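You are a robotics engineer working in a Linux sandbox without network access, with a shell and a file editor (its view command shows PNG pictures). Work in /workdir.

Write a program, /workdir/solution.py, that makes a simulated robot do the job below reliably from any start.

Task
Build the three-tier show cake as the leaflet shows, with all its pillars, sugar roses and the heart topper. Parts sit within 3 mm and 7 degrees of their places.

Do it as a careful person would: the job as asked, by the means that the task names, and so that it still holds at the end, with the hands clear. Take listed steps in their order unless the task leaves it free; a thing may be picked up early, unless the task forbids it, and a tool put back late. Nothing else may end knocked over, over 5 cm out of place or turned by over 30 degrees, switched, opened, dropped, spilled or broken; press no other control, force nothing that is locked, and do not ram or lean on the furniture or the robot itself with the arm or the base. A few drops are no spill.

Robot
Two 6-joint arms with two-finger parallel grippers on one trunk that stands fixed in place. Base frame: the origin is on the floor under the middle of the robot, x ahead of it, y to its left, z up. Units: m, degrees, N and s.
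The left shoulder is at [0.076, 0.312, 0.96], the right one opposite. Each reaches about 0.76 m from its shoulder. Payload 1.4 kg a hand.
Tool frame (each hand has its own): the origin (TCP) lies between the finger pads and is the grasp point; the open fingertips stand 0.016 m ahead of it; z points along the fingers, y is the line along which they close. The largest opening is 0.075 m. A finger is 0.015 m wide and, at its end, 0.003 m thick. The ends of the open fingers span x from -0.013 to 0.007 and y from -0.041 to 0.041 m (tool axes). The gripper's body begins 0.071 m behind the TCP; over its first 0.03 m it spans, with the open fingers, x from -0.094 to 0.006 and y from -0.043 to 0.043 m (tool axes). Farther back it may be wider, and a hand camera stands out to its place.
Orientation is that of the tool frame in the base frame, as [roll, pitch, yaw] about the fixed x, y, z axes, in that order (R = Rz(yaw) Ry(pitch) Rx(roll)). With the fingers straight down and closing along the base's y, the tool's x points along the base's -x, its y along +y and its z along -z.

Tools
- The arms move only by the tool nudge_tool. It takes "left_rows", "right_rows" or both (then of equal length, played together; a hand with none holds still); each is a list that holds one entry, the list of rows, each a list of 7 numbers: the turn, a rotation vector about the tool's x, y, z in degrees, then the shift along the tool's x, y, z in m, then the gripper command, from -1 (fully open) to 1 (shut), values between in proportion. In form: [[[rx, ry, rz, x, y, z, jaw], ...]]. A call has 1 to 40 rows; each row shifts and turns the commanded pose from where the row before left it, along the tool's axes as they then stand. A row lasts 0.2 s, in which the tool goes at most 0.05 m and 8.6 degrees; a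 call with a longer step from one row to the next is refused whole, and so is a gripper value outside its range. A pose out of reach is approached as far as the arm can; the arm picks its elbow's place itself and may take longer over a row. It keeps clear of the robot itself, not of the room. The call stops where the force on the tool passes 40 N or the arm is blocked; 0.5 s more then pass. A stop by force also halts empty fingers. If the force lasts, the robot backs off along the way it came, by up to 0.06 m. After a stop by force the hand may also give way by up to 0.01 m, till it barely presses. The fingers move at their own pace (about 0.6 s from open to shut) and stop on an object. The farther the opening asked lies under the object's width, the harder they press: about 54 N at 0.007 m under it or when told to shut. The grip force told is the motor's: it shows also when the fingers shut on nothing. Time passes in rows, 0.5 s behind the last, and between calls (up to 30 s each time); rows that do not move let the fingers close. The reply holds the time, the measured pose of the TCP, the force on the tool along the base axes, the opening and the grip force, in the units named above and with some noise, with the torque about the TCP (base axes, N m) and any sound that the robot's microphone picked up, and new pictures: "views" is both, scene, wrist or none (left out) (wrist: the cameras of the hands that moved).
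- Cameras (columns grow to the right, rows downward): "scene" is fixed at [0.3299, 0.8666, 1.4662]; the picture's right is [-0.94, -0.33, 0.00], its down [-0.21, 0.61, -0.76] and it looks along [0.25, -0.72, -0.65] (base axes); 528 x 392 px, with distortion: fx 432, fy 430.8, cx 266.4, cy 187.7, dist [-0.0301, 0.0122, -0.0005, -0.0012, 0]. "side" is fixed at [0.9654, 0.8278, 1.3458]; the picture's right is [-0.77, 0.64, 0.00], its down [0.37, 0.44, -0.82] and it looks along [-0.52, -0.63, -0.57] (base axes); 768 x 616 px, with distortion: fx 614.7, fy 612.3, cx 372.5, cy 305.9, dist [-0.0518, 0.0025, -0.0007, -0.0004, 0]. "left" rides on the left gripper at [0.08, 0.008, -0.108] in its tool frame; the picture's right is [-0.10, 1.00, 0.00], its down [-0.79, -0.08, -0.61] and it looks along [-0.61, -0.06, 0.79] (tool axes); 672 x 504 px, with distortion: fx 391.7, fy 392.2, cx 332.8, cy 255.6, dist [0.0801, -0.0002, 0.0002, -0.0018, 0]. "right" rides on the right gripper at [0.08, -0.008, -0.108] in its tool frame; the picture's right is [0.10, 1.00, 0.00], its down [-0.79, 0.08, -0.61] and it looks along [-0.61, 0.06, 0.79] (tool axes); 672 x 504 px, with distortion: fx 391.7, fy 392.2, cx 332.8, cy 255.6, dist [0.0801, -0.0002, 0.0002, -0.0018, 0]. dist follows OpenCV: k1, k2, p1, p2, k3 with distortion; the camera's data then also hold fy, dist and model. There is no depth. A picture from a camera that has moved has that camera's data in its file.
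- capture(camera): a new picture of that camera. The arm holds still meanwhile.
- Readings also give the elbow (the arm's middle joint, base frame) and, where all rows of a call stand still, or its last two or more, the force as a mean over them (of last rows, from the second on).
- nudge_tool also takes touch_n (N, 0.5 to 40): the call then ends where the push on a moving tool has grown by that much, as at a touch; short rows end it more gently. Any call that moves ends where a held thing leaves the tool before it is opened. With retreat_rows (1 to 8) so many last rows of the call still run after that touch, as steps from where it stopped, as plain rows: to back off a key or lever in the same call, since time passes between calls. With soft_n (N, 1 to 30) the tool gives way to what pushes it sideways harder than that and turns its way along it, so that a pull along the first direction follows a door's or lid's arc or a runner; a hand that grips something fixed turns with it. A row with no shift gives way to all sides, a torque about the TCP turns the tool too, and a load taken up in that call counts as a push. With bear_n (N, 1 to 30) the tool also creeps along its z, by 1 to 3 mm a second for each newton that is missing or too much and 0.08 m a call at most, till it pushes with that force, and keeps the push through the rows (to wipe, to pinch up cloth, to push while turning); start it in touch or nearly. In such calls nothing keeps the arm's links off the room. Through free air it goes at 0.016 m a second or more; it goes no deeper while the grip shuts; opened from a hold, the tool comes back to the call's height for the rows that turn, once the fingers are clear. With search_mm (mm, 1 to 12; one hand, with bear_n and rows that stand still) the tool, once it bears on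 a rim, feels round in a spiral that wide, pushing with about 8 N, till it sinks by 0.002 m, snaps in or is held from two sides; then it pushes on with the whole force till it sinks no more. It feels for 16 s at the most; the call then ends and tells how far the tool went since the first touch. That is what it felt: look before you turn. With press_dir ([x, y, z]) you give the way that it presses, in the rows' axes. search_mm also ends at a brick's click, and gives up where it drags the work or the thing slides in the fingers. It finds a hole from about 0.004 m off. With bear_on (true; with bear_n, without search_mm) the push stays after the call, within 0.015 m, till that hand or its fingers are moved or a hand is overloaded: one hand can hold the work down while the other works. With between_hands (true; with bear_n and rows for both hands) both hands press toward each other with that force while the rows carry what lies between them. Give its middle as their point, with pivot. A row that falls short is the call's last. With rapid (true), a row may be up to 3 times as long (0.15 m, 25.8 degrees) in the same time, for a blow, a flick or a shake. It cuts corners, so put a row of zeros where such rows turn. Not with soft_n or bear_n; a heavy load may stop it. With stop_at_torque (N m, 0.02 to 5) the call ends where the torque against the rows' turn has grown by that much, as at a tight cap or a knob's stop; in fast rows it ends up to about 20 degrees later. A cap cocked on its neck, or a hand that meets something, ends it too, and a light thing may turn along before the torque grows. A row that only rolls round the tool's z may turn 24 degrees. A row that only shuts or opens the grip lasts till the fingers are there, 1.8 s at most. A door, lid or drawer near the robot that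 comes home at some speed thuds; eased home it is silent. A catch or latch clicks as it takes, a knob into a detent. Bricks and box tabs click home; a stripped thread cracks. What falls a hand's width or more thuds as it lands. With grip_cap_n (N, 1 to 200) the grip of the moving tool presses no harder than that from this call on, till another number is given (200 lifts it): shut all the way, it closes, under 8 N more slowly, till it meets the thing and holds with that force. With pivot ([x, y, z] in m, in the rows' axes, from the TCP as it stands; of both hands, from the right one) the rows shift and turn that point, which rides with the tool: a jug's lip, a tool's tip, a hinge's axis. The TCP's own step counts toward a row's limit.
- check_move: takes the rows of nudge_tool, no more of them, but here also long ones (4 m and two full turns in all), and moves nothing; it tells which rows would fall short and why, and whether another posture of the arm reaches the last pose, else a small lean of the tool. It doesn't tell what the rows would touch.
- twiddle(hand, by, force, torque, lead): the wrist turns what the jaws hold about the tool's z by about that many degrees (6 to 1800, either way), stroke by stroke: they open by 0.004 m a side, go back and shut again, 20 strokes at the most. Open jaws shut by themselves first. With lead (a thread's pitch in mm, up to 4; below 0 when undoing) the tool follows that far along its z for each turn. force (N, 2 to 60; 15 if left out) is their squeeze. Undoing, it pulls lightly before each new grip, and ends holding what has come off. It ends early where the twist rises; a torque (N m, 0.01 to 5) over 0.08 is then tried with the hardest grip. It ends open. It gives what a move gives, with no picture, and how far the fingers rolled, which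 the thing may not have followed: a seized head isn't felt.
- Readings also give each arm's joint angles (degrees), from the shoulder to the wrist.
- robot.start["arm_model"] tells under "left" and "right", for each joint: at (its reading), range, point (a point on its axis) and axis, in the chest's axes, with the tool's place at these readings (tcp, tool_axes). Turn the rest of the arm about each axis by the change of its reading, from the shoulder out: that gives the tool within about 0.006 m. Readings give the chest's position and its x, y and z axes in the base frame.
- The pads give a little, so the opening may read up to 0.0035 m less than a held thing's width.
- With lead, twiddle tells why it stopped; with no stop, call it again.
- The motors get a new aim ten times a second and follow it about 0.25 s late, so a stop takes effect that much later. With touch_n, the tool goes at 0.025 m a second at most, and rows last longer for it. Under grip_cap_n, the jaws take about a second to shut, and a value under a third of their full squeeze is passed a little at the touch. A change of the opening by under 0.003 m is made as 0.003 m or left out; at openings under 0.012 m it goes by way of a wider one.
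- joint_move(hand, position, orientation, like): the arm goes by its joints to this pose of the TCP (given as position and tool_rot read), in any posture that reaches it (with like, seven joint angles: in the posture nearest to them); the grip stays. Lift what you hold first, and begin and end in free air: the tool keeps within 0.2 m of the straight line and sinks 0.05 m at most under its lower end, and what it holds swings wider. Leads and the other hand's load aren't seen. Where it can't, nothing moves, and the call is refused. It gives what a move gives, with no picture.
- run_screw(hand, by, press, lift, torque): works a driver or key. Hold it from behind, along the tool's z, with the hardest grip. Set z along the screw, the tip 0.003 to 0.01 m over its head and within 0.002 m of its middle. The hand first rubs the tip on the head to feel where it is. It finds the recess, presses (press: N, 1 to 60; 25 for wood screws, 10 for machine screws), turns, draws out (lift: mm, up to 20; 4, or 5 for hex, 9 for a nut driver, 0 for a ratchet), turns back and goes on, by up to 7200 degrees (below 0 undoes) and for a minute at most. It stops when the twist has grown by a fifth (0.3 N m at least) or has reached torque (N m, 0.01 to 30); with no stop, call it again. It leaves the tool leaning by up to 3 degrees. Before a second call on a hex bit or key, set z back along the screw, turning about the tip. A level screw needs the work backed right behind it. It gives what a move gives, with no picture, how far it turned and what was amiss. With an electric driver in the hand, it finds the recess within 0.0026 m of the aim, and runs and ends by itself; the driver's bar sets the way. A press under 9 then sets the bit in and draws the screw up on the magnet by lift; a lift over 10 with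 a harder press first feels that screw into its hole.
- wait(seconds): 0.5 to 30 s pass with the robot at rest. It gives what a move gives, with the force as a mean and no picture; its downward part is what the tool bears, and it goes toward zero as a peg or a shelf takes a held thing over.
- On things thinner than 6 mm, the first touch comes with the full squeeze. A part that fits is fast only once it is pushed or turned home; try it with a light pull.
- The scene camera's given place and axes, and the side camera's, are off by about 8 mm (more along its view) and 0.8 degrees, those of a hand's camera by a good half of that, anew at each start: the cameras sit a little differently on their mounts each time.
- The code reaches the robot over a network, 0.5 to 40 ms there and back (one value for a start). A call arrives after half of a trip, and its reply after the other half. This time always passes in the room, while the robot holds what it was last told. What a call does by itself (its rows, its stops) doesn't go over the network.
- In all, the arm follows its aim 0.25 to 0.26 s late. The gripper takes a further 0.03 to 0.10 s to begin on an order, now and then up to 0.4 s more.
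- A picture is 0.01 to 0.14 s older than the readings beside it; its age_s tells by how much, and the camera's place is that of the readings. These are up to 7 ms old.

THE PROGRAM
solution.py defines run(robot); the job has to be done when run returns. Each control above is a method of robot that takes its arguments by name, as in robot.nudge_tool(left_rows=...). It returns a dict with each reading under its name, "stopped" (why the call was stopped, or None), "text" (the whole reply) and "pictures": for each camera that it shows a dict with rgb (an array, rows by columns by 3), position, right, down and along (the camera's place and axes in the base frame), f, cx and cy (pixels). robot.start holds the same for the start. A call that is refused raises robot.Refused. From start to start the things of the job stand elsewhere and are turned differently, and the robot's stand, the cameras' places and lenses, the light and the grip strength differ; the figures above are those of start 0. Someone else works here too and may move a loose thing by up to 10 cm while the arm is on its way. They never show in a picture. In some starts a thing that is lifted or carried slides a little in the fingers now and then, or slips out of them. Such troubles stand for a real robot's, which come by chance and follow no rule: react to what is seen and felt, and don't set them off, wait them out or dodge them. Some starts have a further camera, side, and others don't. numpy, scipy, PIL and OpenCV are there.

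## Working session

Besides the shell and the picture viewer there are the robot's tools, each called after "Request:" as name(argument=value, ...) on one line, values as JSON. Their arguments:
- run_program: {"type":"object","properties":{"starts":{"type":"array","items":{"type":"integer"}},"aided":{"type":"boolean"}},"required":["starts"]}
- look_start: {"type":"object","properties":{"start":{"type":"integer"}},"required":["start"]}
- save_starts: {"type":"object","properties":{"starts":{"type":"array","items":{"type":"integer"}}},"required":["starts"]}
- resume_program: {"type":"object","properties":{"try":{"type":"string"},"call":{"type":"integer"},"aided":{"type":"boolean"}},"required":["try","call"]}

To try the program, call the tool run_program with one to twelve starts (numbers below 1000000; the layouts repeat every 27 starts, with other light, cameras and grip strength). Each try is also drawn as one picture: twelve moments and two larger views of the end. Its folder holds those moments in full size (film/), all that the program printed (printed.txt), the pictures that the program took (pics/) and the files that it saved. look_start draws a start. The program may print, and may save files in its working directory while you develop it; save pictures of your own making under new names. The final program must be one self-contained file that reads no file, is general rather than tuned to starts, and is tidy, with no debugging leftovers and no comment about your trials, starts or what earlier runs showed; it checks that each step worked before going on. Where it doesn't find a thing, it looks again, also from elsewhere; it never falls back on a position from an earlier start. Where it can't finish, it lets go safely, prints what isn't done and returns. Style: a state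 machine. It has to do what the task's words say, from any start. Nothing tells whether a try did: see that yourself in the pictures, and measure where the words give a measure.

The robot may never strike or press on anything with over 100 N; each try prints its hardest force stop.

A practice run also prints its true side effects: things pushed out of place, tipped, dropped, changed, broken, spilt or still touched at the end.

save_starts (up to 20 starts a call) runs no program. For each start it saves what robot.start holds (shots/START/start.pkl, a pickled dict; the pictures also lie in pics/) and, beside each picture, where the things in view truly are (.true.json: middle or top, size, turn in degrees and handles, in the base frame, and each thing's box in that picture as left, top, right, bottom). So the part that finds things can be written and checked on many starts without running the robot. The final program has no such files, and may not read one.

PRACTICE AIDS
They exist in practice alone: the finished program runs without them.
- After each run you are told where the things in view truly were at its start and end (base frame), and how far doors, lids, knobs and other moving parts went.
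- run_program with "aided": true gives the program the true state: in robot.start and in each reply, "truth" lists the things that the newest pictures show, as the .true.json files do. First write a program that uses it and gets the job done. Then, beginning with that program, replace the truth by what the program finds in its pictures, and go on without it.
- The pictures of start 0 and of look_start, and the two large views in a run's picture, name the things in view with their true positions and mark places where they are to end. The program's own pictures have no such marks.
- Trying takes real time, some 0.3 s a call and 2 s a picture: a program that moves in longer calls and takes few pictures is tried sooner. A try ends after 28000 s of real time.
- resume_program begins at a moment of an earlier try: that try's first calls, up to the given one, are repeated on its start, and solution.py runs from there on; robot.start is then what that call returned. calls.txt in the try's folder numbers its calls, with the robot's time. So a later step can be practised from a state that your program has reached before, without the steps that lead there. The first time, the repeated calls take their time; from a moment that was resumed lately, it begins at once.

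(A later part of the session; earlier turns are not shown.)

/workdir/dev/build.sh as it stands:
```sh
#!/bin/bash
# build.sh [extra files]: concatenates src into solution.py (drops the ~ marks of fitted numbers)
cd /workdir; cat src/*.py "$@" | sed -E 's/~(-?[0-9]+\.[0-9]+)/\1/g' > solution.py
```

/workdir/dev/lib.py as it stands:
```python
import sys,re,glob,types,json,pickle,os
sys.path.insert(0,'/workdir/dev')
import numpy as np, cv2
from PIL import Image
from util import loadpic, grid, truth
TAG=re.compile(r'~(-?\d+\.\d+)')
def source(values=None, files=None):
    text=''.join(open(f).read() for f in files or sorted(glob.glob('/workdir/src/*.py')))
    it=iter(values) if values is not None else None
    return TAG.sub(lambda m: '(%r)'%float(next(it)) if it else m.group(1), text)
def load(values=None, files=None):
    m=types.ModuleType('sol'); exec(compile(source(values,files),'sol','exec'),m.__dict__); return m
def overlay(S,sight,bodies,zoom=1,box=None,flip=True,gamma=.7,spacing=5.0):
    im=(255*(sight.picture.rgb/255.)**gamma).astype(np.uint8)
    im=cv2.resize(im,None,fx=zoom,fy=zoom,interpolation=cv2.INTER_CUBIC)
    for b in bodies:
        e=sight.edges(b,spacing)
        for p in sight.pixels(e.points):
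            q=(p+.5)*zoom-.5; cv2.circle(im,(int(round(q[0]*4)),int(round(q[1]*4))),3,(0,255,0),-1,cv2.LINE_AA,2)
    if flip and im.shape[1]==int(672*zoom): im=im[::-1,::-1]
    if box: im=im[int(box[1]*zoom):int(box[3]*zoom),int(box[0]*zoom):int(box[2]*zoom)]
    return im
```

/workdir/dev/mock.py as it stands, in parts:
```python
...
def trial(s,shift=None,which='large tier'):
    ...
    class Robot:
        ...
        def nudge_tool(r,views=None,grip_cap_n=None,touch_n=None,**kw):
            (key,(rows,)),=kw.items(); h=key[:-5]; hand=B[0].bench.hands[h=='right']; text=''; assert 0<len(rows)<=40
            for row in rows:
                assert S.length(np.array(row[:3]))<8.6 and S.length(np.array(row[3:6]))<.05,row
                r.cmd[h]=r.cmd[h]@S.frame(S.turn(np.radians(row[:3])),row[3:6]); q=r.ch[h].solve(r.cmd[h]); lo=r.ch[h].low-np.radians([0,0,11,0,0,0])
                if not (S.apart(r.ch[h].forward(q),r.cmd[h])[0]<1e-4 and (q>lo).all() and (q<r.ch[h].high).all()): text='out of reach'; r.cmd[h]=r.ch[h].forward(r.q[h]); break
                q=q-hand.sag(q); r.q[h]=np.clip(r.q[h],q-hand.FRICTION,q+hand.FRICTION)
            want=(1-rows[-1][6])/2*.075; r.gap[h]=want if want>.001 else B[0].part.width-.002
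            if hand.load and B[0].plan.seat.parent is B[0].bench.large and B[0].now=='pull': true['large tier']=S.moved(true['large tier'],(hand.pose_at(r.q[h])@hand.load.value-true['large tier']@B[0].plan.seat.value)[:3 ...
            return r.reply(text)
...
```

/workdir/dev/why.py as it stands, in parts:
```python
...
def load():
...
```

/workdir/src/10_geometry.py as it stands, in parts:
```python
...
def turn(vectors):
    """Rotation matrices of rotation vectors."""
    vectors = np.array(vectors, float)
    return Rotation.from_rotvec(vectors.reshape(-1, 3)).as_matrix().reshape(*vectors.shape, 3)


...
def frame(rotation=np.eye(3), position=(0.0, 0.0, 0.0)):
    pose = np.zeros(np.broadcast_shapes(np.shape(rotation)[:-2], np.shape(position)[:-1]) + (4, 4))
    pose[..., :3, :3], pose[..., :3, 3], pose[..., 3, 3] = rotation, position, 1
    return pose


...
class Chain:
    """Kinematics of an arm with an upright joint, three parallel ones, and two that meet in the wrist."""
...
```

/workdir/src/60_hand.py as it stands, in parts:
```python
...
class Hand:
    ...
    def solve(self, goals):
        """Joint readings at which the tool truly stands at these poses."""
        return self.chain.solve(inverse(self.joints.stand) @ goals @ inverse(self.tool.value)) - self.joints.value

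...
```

```bash
cd /workdir && cat src/30_picture* src/40_belief* src/50_sight*
```

```text
# ---------------------------------------------------------------- pictures

def smooth_step(value, low, high):
    return np.clip((value - low) / (high - low), 0, 1)


def lookup(image, pixels):
    """Interpolated values of an image at an array of (column, row) pairs."""
    flat = np.asarray(pixels, np.float32).reshape(-1, 2)
    padded = np.zeros((-(-max(len(flat), 1) // 1024) * 1024, 2), np.float32)
    padded[:len(flat)] = flat
    values = cv2.remap(image, padded.reshape(-1, 1024, 2), None, cv2.INTER_LINEAR, borderMode=cv2.BORDER_REPLICATE)
    return values.reshape(len(padded), -1)[:len(flat)].reshape(pixels.shape[:-1] + image.shape[2:])


class Picture:
    """One camera picture: its lens, and its colours as brightness, redness and yellowness."""

    def __init__(self, data):
        self.rgb = np.asarray(data['rgb'])
        self.read_pose = frame(orthonormal(np.array([data['right'], data['down'], data['along']]).T), data['position'])
        self.focal = np.array([data['f'], data.get('fy', data['f'])])
        self.middle = np.array([data['cx'], data['cy']])
        self.lens = np.array(data.get('dist', np.zeros(5)), float)
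        self.size = np.array(self.rgb.shape[1::-1])
        rgb = cv2.GaussianBlur(self.rgb.astype(np.float32), (0, 0), 0.7)
        rgb *= self.white_balance(rgb)
        red, green, blue = np.moveaxis(np.log(rgb + 8), 2, 0)
        self.bright, self.red, self.yellow = (red + green + blue) / 3, red - green, green - blue
        root = np.sqrt(rgb + 8)
        self.tone = np.dstack([root.mean(2), 1.5 * (root[..., 0] - root[..., 1]), root[..., 1] - root[..., 2]])
        self.maps = {}

    @staticmethod
    def white_balance(rgb):
        """Gains that make the picture's commonest nearly grey colour neutral."""
        pixels = rgb[::4, ::4].reshape(-1, 3)
        tints = -np.diff(np.log(pixels[(pixels.min(1) > 40) & (pixels.max(1) < 245)]), axis=1)
        tint = np.zeros(2)
        for reach in (0.15, 0.1, 0.07):
            near = np.abs(tints - tint).max(1) < reach
            if near.sum() > 200:
                tint = np.median(tints[near], axis=0)
        return np.exp([-tint[0], 0, tint[1]]).astype(np.float32)

    def project(self, local):
        """Pixels of points given in the camera's axes."""
        depth = np.maximum(local[..., 2], 0.01)
        x, y = np.clip(local[..., 0] / depth, -2, 2), np.clip(local[..., 1] / depth, -2, 2)
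        k1, k2, p1, p2, k3 = self.lens
        r2 = x * x + y * y
        gain = 1 + r2 * (k1 + r2 * (k2 + r2 * k3))
        bent = np.stack([x * gain + 2 * p1 * x * y + p2 * (r2 + 2 * x * x),
                         y * gain + 2 * p2 * x * y + p1 * (r2 + 2 * y * y)], -1)
        return bent * self.focal + self.middle

    def rays(self, pixels):
        """Directions of pixels in the camera's axes."""
        matrix = np.array([[self.focal[0], 0, self.middle[0]], [0, self.focal[1], self.middle[1]], [0, 0, 1]])
        flat = cv2.undistortPoints(np.array(pixels, float).reshape(-1, 1, 2), matrix, self.lens)[:, 0]
        return unit(np.c_[flat, np.ones(len(flat))])

    def holds(self, pixels, margin=4):
        return ((pixels > margin) & (pixels < self.size - 1 - margin)).all(-1)

    def likeness(self, material):
        """How much each pixel looks like a material, from 0 to 1."""
        if material not in self.maps:
            self.maps[material] = self.classify(material).astype(np.float32)
        return self.maps[material]

    def classify(self, material):
        bright, red, yellow = self.bright, self.red, self.yellow
        if material == 'cake':
            return (smooth_step(red, 0.06, 0.22) * smooth_step(yellow, -0.12, -0.02) * smooth_step(red, 1.1, 0.8)
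                    * smooth_step(red - 0.55 * yellow, 0.03, 0.17))
        if material == 'pink':
            return smooth_step(red, 0.12, 0.28) * smooth_step(yellow, 0.1, -0.03) * smooth_step(red, 1.1, 0.8)
        if material == 'red':
            return smooth_step(red, 0.6, 1.0) * smooth_step(yellow, 0.35, 0.1)
        if material == 'yellow':
            return smooth_step(yellow, 0.45, 0.8) * smooth_step(red - 0.2 * yellow, 0.2, 0.05)
        if material == 'gold':
            return smooth_step(yellow, 0.2, 0.9) * smooth_step(red, -0.06, 0.04)
        if material == 'wood':
            return (smooth_step(red, 0.06, 0.16) * smooth_step(yellow - red, -0.05, 0.05)
                    * smooth_step(yellow, 1.0, 0.7) * smooth_step(red, 0.6, 0.45))
        if material == 'dark':
            return smooth_step(cv2.medianBlur(np.uint8(bright * 40), 25) / 40 - bright, 0.05, 0.8)
        if material == 'white':
            return (smooth_step(red, -0.06, 0.01) * smooth_step(red, 0.25, 0.11) * smooth_step(yellow, -0.1, 0.02)
                    * smooth_step(yellow, 0.55, 0.28) * (0.6 + 0.4 * smooth_step(bright - cv2.blur(bright, (61, 61)), -0.1, 0.4)))
        return smooth_step(np.hypot(red, 0.6 * (yellow - 0.03)), 0.22, 0.1) * (0.5 + 0.5 * smooth_step(bright, 5.0, 3.8))


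# ---------------------------------------------------------------- what is where

def spread(shift=(0, 0, 0), angle=(0, 0, 0)):
    """Standard deviations of a pose, from mm and degrees."""
    return np.r_[np.broadcast_to(shift, 3) * MM, np.broadcast_to(angle, 3) * DEG]


class Belief:
    """One Gaussian over the errors of all frames: joints, camera mounts and things."""

    def __init__(self):
        self.frames, self.covariance = [], np.zeros((0, 0))

    def add(self, owner, deviations):
        size = len(self.covariance)
        self.covariance = np.pad(self.covariance, (0, len(deviations)))
        slot = np.arange(size, size + len(deviations))
        self.covariance[slot, slot] = np.square(deviations)
        self.frames.append(owner)
        return slot

    def loosen(self, slot, root):
        self.covariance[np.ix_(slot, slot)] += root @ root.T

    def forget(self, slot, deviations, keep=0.0):
        self.covariance[slot, :] *= keep
        self.covariance[:, slot] *= keep
        self.loosen(slot, np.diag(np.sqrt(1 - keep ** 2) * deviations))

    def correct(self, change):
        for owner in self.frames:
            owner.correct(change)

    def snapshot(self):
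        return self.covariance.copy(), [owner.value.copy() for owner in self.frames]

    def restore(self, snapshot):
        self.covariance = snapshot[0].copy()
        for owner, value in zip(self.frames, snapshot[1]):
            owner.value = value.copy()

    def root(self):
        """A matrix that takes unit normal noise to errors."""
        values, vectors = np.linalg.eigh(self.covariance)
        keep = values > 1e-14
        return vectors[:, keep] * np.sqrt(values[keep])


class Solid:
    """A shape that rides on a frame (or on the base); what lies within `halo` of it counts as hidden."""

    def __init__(self, parent, local, shape, halo=0.0):
        self.parent, self.value, self.shape, self.halo = parent, np.array(local), shape, halo

    @property
    def pose(self):
        return self.parent.pose @ self.value if self.parent else self.value

    def slope(self):
        return self.parent.slope()

    @property
    def base(self):
        """The thing at the bottom of the pile that this one is part of."""
        return self.parent.base if self.parent else self

    def rides_on(self, other):
        return self is other or isinstance(self.parent, Solid) and self.parent.rides_on(other)


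class Body(Solid):
    """A solid, or a bare frame, whose place on its parent is in doubt."""
    is_round = False

    def __init__(self, belief, name, parent, local, deviations, shape=None):
        super().__init__(parent, local, shape)
        self.belief, self.name = belief, name
        self.slot = belief.add(self, deviations)

    def attach(self, parent, local, deviations):
        self.parent, self.value = parent, np.array(local)
        self.belief.forget(self.slot, deviations)

    def loosen(self, deviations):
        """Adds doubt: along its parent's axes if it has a parent, else along its own."""
        self.belief.loosen(self.slot, (adjoint(inverse(self.value)) if self.parent else np.eye(6)) * deviations)

    def correct(self, change):
        twist = change[self.slot] * (1, 1, 1, 1, 1, not self.is_round)
        if twist.any():
            self.value = self.value @ frame(turn(twist[3:]), twist[:3])

    def slope(self):
        """The twist of this frame for each error of the belief."""
        slope = self.parent.slope() if self.parent else np.zeros((6, len(self.belief.covariance)))
        slope[:, self.slot] += adjoint(self.pose)
        return slope


class Joints:
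    """The tool's frame as the errors of an arm's foot and of its joint readings place it."""

    def __init__(self, belief, chain):
        self.chain, self.angles = chain, chain.rest
        self.foot = Body(belief, 'foot', None, offset(*chain.points[0]), spread(4, 0.5))
        self.value = np.zeros(6)
        self.slot = belief.add(self, np.radians([0.8, 0.7, 0.8, 2.2, 1.3, 3.0]))

    @property
    def stand(self):
        return self.foot.pose @ offset(*-self.chain.points[0])

    def links(self, angles):
        return self.stand @ self.chain.links(angles + self.value)

    @property
    def pose(self):
        return self.links(self.angles)[5] @ self.chain.tool

    def correct(self, change):
        self.value = self.value + change[self.slot]

    def slope(self):
        links, slope = self.links(self.angles), self.foot.slope()
        axes = rotate(links[:, :3, :3], self.chain.axes)
        points = rotate(links[:, :3, :3], self.chain.points) + links[:, :3, 3]
        slope[:, self.slot] += np.c_[np.cross(points, axes), axes].T
        return slope


# ---------------------------------------------------------------- fitting shapes to pictures

def hidden(eye, points, solids):
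    """Whether any of the solids lies between the eye and each point."""
    covered, points = np.zeros(len(points), bool), points + 4 * MM * unit(eye - points)
    for solid in solids:
        back = inverse(solid.pose)
        local_eye, local_points = apply(back, eye), apply(back, points)
        for hull in solid.shape.hulls:
            covered |= hull.hides(local_eye, local_points, solid.halo)
    return covered


class Sight:
    """A picture together with the frame of its camera; fits the belief to the edges in it."""
    EDGE_NOISE = 1.6
    CANDIDATES = 5
    ROUND = ('board', 'cake', 'plate')

    def __init__(self, picture, camera, solids):
        self.picture, self.camera, self.solids, self.belief = picture, camera, solids, camera.belief
        self.random = np.random.default_rng(0)
        self.shares = {}

    @property
    def eye(self):
        return self.camera.pose[:3, 3]

    def pixels(self, points):
        return self.picture.project(apply(inverse(self.camera.pose), points))

    def outline(self, body, spacing):
        """The body's edges in the base frame, about `spacing` pixels apart."""
        pose, eye = body.pose, self.eye
        step = spacing * max(length(pose[:3, 3] - eye), 0.1) / self.picture.focal[0]
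        return body.shape.edges(apply(inverse(pose), eye), step).placed(pose)

    def edges(self, body, spacing=7.0):
        """Those of the body's edges that the picture shows."""
        edges, eye = self.outline(body, spacing), self.eye
        ahead = (edges.points - eye) @ self.camera.pose[:3, 2] > 0.03
        edges = edges[ahead & self.picture.holds(self.pixels(edges.points))]
        return edges[~hidden(eye, edges.points, [solid for solid in self.solids if solid is not body])]

    def normals(self, edges):
        """The edges' pixels, their normals in the picture, and how a shift of each point moves it along those."""
        pixels = self.pixels(edges.points)
        flow = np.stack([(self.pixels(edges.points + 1e-5 * axis) - pixels) / 1e-5 for axis in np.eye(3)], -1)
        normal = unit(np.einsum('nij,nj->ni', flow, edges.along))[:, ::-1] * [1, -1]
        normal *= np.where(np.einsum('ni,nij,nj->n', normal, flow, edges.outward) < 0, -1, 1)[:, None]
        return pixels, normal, np.einsum('ni,nij->nj', normal, flow)

    def candidates(self, edges, pixels, normal, reach):
        """The best few edges of the picture along each normal: their offsets and merits."""
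        offsets = np.arange(-reach - 3, reach + 4)
        line = pixels[:, None] + offsets[:, None] * normal[:, None]
        side = 2 * normal[:, None, ::-1] * [1, -1]
        tones = [lookup(self.picture.tone, line + k * side) for k in (-1, 0, 1)]
        tone = sum(tones) / 3
        across = length(tone[:, 4:-2] - tone[:, 2:-4])
        strength = np.maximum(across - 0.35 * length(tones[2] - tones[0])[:, 3:-3], 0)
        merit = strength ** 2 / (strength ** 2 + 0.45 ** 2)
        fall = np.zeros_like(merit)
        for names, sign in ((edges.inner, 1), (edges.outer, -1)):
            for material in sorted(set(names) - {''}):
                rows = (names == material) & (edges.inner != edges.outer)
                like = lookup(self.picture.likeness(material), line[rows])
                own, other = [(like[:, :-6] + like[:, 1:-5]) / 2, (like[:, 5:-1] + like[:, 6:]) / 2][::sign]
                fall[rows] += np.maximum(own - other, np.minimum(own - 0.45, 0))
        merit *= np.interp(fall, [-0.3, 0.0, 0.4], [0.05, 0.35, 1.0])
        before, here, after = across[:, :-2], across[:, 1:-1], across[:, 2:]
        peak = (here > before) & (here >= after) & self.picture.holds(line[:, 4:-4], 2)
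        exact = offsets[4:-4] + 0.5 * (before - after) / np.minimum(before - 2 * here + after, -1e-6)
        merit = np.where(peak, merit[:, 1:-1], 0)
        best = np.argsort(-merit * np.exp(-0.3 * (offsets[4:-4] / reach) ** 2), axis=1)[:, :self.CANDIDATES]
        return np.take_along_axis(np.where(peak, exact, 0), best, 1), np.take_along_axis(merit, best, 1)

    def match(self, slope, offsets, merits, blur, centre, starts, width):
        """Errors (in units of the prior) that bring the most edge points onto candidates."""
        guesses, noise = np.array(starts), self.EDGE_NOISE ** 2 + 4 * blur ** 2
        widths = np.where(np.arange(len(guesses)) % 3 == 1, min(width, 2.0), width)[:, None]
        for sigma in np.r_[np.geomspace(widths, 0.9, 7), [np.full_like(widths, 0.9)] * 3]:
            window = sigma ** 2 + blur ** 2
            miss = offsets - (guesses @ slope.T)[..., None]
            likely = merits * np.exp(-0.5 * miss ** 2 / window[..., None])
            total = likely.sum(2)
            weight = total / (total + 0.06) / (noise + sigma ** 2 - 0.81)
            aim = (likely * offsets).sum(2) / np.maximum(total, 1e-12)
            weighted = weight[:, None] * slope.T
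            guesses = np.linalg.solve(weighted @ slope + np.eye(len(centre)),
                                      weighted @ aim[..., None] + centre[:, None])[..., 0]
        worth = 0.4 * np.log(total + 0.06).sum(1) - 0.5 * ((guesses - centre) ** 2).sum(1)
        best = np.argmax(worth)
        return guesses[best], weight[best], total[best]

    def fit(self, bodies, round_only=False):
        """Corrects the belief; tells which share of the bodies' edge points fits (None if too few are in view)."""
        root = self.belief.root()
        state = self.search(bodies, root)
        for attempt, most_doubt in enumerate((10.0, 3.0, 1.5, 1.0)):
            pieces = [self.edges(body) for body in bodies]
            pieces = [piece[np.isin(piece.label, self.ROUND) | (not round_only)] for piece in pieces]
            edges, owner = Edges.join(pieces), np.repeat(np.arange(len(bodies)), [len(piece.points) for piece in pieces])
            if len(owner) < 12:
                return None
            pixels, normal, pull = self.normals(edges)
            twist, own = np.c_[pull, np.cross(edges.points, pull)], self.camera.slope()
            slope = np.concatenate([twist[owner == i] @ (body.slope() - own) for i, body in enumerate(bodies)]) @ root
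            doubt = min(np.percentile(length(slope), 80), most_doubt)
            offsets, merits = self.candidates(edges, pixels, normal, int(3 * doubt + 4))
            _, sizes, axes = np.linalg.svd(slope, full_matrices=False)
            axes = axes[sizes > 0.02]
            starts = self.random.normal(size=(1 if attempt > 1 else 24, len(axes)))
            starts *= np.minimum(1, doubt * np.sqrt(len(owner) / 3) / sizes[:len(axes)])
            starts[:2] = 0
            step, weight, total = self.match(slope @ axes.T, offsets, merits, edges.blur * length(pull), -axes @ state,
                                             starts, max(1.2, doubt * 0.5))
            self.belief.correct(root @ (step @ axes))
            state += step @ axes
        self.belief.covariance = root @ np.linalg.solve((slope.T * weight) @ slope + np.eye(len(state)), root.T)
        self.shares = {body: (total[owner == i] > 0.08).mean() for i, body in enumerate(bodies) if (owner == i).sum() > 7}
        return (total > 0.08).mean()

    def search(self, bodies, root):
        """Where the doubt is too wide for edges to be matched, moves the belief to where the colours fit."""
        state = np.zeros(root.shape[1])
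        for narrowing in (1.0, 0.25):
            centre = bodies[0].pose[:3, 3]
            slope = adjoint(offset(*-centre)) @ (bodies[0].slope() - self.camera.slope()) @ root
            axes = np.linalg.svd(slope, full_matrices=False)[2]
            doubt = narrowing * np.linalg.norm(slope[:3], 2)
            if doubt < 0.02 * length(centre - self.eye):
                break
            score, best = self.colour_score(bodies, doubt), np.zeros((1, len(axes)))
            for scale, count in ((1.1, int(np.clip(doubt / (0.03 * MM), 400, 4000))), (0.15, 400), (0.05, 200)):
                steps = best[np.arange(count) % len(best)] + narrowing * scale * self.random.normal(size=(count, len(axes)))
                twists = steps @ axes @ slope.T
                worth = score(frame(turn(twists[:, 3:]), centre + twists[:, :3]) @ offset(*-centre))
                best = steps[np.argsort(0.004 * length(steps + axes @ state) ** 2 - worth)[:8]]
            self.belief.correct(root @ (best[0] @ axes))
            state += best[0] @ axes
        return state

    def colour_score(self, bodies, doubt):
        """A function that tells how well the bodies' colours fit after each of many rigid motions."""
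        edges = Edges.join([self.outline(body, 14.0) for body in bodies])
        edges = edges[edges.outer != 'dark']
        eye, to_camera, depth = self.eye, inverse(self.camera.pose), np.clip(doubt / 5, 5 * MM, 10 * MM)
        across = unit(np.cross(edges.along, edges.points - eye))
        across *= np.where((across * edges.outward).sum(1) < 0, -1, 1)[:, None]
        columns, rows = np.meshgrid(*(np.arange(0, size + 8, 8) for size in self.picture.size))
        far = (length(bodies[0].pose[:3, 3] - eye) + 2 * doubt) * self.picture.rays(np.c_[columns.ravel(), rows.ravel()])
        free = ~hidden(eye, apply(self.camera.pose, far), [solid for solid in self.solids if solid not in bodies])
        free = np.float32(free).reshape(rows.shape)
        maps = {name: cv2.GaussianBlur(self.picture.likeness(name), (0, 0), 2.0) for name in sorted(set(edges.inner))}

        def score(motions):
            if len(motions) > 500:
                return np.r_[score(motions[:500]), score(motions[500:])]
            motions, total = to_camera @ motions, np.zeros(len(motions))
            for name, like in maps.items():
                points, step = edges.points[edges.inner == name], across[edges.inner == name]
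                for inward, outward in ((0.4, 0.4), (0.7, 1.0)):
                    inside, outside = (self.picture.project(apply(motions, points + k * depth * step))
                                       for k in (-inward, outward))
                    seen = self.picture.holds(inside) * self.picture.holds(outside)
                    seen = seen * lookup(free, inside / 8) * lookup(free, outside / 8)
                    total += (seen * (lookup(like, inside) - lookup(like, outside))).sum(1)
            return total / max(2 * len(edges.points), 1)
        return score

    def support(self, bodies):
        """How well the picture bears out the edges that aren't round about a cake's axis."""
        edges = Edges.join([self.edges(body, 3.0) for body in bodies])
        edges = edges[~np.isin(edges.label, self.ROUND)]
        if not len(edges.points):
            return 0.0
        offsets, merits = self.candidates(edges, *self.normals(edges)[:2], 5)
        return ((merits * np.exp(-0.5 * (offsets / 2) ** 2)).max(1) - 0.1).sum()
```

```bash
cd /workdir && dev/build.sh && WRAP=1 python3 -u dev/mock.py 25 26; grep -n -B8 -A3 REACH tmp/mock/log.txt | head -80
```

```text
25 [0.549 0.043] 278 calls 134s: [7] the left arm stopped: it fell short; [7] the left arm stopped: it fell short; [7] the left arm stopped: it fell short; [14] the cake is built; [14] placed 14/14, 453 calls, 175 pictures, 134 s
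376-== check [39s c204] 
377-   pic81 R large tier: ok  moved 0.0mm 0.0deg at [549.0, 43.0, 740.0] yaw -2.0  0.0s
378-   sits long pillar right True ['1.00'] off [0.0, 0.0, 0.0] lean 0.0 yaw 0.0
379-== choose [39s c205] 
380-== post_watcher [47s c205] 
381-      c206 R rows 6 at [541.4, -74.4, 927.4] lead [-1.0, 1.4, -2.4] gap 75.0 bias [0.0, -0.0, 0.0]
382-   pic82 R large tier: ok  moved 0.0mm 0.0deg at [549.0, 43.0, 740.0] yaw -2.0  0.0s
383-== reach [48s c207] medium tier left tilt 78 cost 16.3 seat medium tier
384:   REACH out of reach
385-      c208 L rows 25 at [522.0, 187.0, 989.8] lead [0.0, 0.0, 0.0] gap 75.0 bias [0.0, -0.0, 0.0]
386-   TROUBLE the left arm stopped: it fell short
387-== recover [49s c208] 
388-== survey [49s c209] 
389-== choose [49s c209] 
390-== post_watcher [57s c209] 
391-      c210 R rows 4 at [541.4, -74.4, 927.4] lead [-1.0, 1.4, -2.4] gap 75.0 bias [0.0, -0.0, 0.0]
392-   pic83 R large tier: ok  moved 0.0mm 0.0deg at [549.0, 43.0, 740.0] yaw -2.0  0.0s
393-== reach [58s c211] medium tier left tilt 78 cost 16.3 seat medium tier
394:   REACH out of reach
395-      c212 L rows 14 at [522.0, 187.0, 989.8] lead [0.0, 0.0, 0.0] gap 75.0 bias [0.0, 0.0, 0.0]
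396-   TROUBLE the left arm stopped: it fell short
397-== recover [58s c212] 
398-== survey [58s c213] 
399-== choose [58s c213] 
400-== post_watcher [66s c213] 
401-      c214 R rows 4 at [541.4, -74.4, 927.4] lead [-1.0, 1.4, -2.4] gap 75.0 bias [0.0, -0.0, 0.0]
402-   pic84 R large tier: ok  moved 0.0mm 0.0deg at [549.0, 43.0, 740.0] yaw -2.0  0.0s
403-== reach [67s c215] medium tier left tilt 78 cost 20.3 seat medium tier
404:   REACH out of reach
405-      c216 L rows 14 at [522.0, 187.0, 989.8] lead [0.0, 0.0, 0.0] gap 75.0 bias [0.0, 0.0, 0.0]
406-   TROUBLE the left arm stopped: it fell short
407-== recover [67s c216] 
```

```bash
cd /workdir && cat > dev/q10.py <<'E'
import sys; sys.argv=sys.argv[:1]
from scene import *
import pickle
from scipy.spatial.transform import Rotation as Rot
S=load()
rec=pickle.load(open('tmp/mock/rec.pkl','rb'))
start=pickle.load(open('shots/25/start.pkl','rb'))
ch=S.Chain(start,'left'); print(np.degrees(ch.low).round(1),np.degrees(ch.high).round(1))
cmd=S.frame(Rot.from_euler('xyz',start['left_tool_rot'],degrees=True).as_matrix(),start['left_position'])
for i,(n,kw,r) in enumerate(rec):
    if n=='nudge_tool' and 'left_rows' in kw:
        qs=[]
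        for row in kw['left_rows'][0]:
            cmd=cmd@S.frame(S.turn(np.radians(row[:3])),row[3:6]); qs.append(np.degrees(ch.solve(cmd)))
        if r['text']:
            print(i); print(np.round(qs,1)); break
E
python3 dev/q10.py
```

```text
[-148.   -88.    25.7  -88.     2.  -118. ] [173. 118. 175.  88. 178. 118.]
208
[[ 36.2  32.5  86.1  18.4 109.7  30.6]
 [ 33.5  29.2  92.   10.5 104.8  32.7]
 [ 30.8  25.9  97.9   2.6  99.8  34.9]
 [ 28.   22.6 103.7  -5.3  94.9  37.1]
 [ 25.   18.9 110.3 -14.2  89.3  39.5]
 [ 21.9  15.3 116.9 -23.1  83.7  41.9]
 [ 18.5  11.2 124.2 -32.9  77.5  44.6]
 [ 15.8   7.9 130.1 -40.8  72.6  46.8]
 [ 10.9   9.3 131.2 -42.3  69.7  49.1]
 [  5.9  10.8 132.3 -43.8  66.8  51.4]
 [  1.   12.3 133.4 -45.3  64.   53.7]
 [ -4.   13.7 134.5 -46.8  61.1  55.9]
 [ -9.   15.2 135.6 -48.3  58.2  58.2]
 [-14.9  16.9 136.9 -50.1  54.7  61. ]
 [-20.8  18.7 138.2 -51.9  51.3  63.7]
 [-26.8  20.4 139.5 -53.7  47.8  66.5]
 [-32.7  22.2 140.8 -55.6  44.4  69.2]
 [-38.7  24.  142.1 -57.4  40.9  71.9]
 [-43.6  25.4 143.2 -58.9  38.   74.2]
 [-43.6  35.3 141.6 -67.1  38.   74.2]
 [-43.7  45.2 140.  -75.4  38.   74.2]
 [-43.7  52.1 138.9 -81.2  38.   74.2]
 [-43.7  52.1 138.9 -81.2  38.   74.2]
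 [-43.7  52.1 138.9 -81.2  38.   74.2]
 [-43.7  52.1 138.9 -81.2  38.   74.2]]
```

```bash
cd /workdir && sed -i 's/qs.append(np.degrees(ch.solve(cmd)))/qs.append(np.r_[np.degrees(ch.solve(cmd)),S.apart(ch.forward(ch.solve(cmd)),cmd)[0]*1e4,cmd[:3,3]*1e3])/' dev/q10.py && sed -i 's/^S=load()/S=load(); np.set_printoptions(linewidth=200,suppress=True)/' dev/q10.py && python3 dev/q10.py
```

```text
[-148.   -88.    25.7  -88.     2.  -118. ] [173. 118. 175.  88. 178. 118.]
208
[[  36.2   32.5   86.1   18.4  109.7   30.6    0.8  516.4    9.3  918.1]
 [  33.5   29.2   92.    10.5  104.8   32.7    0.8  524.7   15.8  927. ]
 [  30.8   25.9   97.9    2.6   99.8   34.9    0.9  530.7   23.9  938.4]
 [  28.    22.6  103.7   -5.3   94.9   37.1    0.9  533.7   33.6  951.7]
 [  25.    18.9  110.3  -14.2   89.3   39.5    0.9  533.2   46.3  968.5]
 [  21.9   15.3  116.9  -23.1   83.7   41.9    0.9  527.9   60.5  986.4]
 [  18.5   11.2  124.2  -32.9   77.5   44.6    0.9  516.    77.4 1006.4]
 [  15.8    7.9  130.1  -40.8   72.6   46.8    0.9  502.    91.2 1021.9]
 [  10.9    9.3  131.2  -42.3   69.7   49.1    1.   511.5  122.9 1009.7]
 [   5.9   10.8  132.3  -43.8   66.8   51.4    1.   518.1  155.   997.9]
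 [   1.    12.3  133.4  -45.3   64.    53.7    1.   521.7  187.4  986.7]
 [  -4.    13.7  134.5  -46.8   61.1   55.9    1.   522.4  219.7  975.9]
 [  -9.    15.2  135.6  -48.3   58.2   58.2    1.   520.2  251.7  965.6]
 [ -14.9   16.9  136.9  -50.1   54.7   61.     1.1  514.   289.   954.1]
 [ -20.8   18.7  138.2  -51.9   51.3   63.7    1.1  504.1  324.9  943.3]
 [ -26.8   20.4  139.5  -53.7   47.8   66.5    1.1  490.6  359.   933.5]
 [ -32.7   22.2  140.8  -55.6   44.4   69.2    1.1  474.1  390.8  924.5]
 [ -38.7   24.   142.1  -57.4   40.9   71.9    1.1  454.8  420.1  916.5]
 [ -43.6   25.4  143.2  -58.9   38.    74.2    1.1  436.8  442.5  910.5]
 [ -43.6   35.3  141.6  -67.1   38.    74.2    1.1  440.6  446.1  874.4]
 [ -43.7   45.2  140.   -75.4   38.    74.2    1.1  440.   445.6  837. ]
 [ -43.7   52.1  138.9  -81.2   38.    74.2    1.1  436.8  442.6  810.5]
 [ -43.7   52.1  138.9  -81.2   38.    74.2    1.1  436.8  442.6  810.5]
 [ -43.7   52.1  138.9  -81.2   38.    74.2    1.1  436.8  442.6  810.5]
 [ -43.7   52.1  138.9  -81.2   38.    74.2    1.1  436.8  442.6  810.5]]
```

```bash
cd /workdir && sed -i 's/r.cmd\[h\])\[0\]<1e-4/r.cmd[h])[0]<5e-4/' dev/mock.py && WRAP=1 python3 -u dev/mock.py 25 26 && dev/build.sh dev/wrap.py && cp -r src tmp/src_017; (python3 -u dev/mock.py 0 27 > tmp/mock_all.txt 2>&1 &)
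```

```text
25 [0.549 0.043] 269 calls 106s: [14] the cake is built; [14] placed 14/14, 441 calls, 172 pictures, 106 s
```

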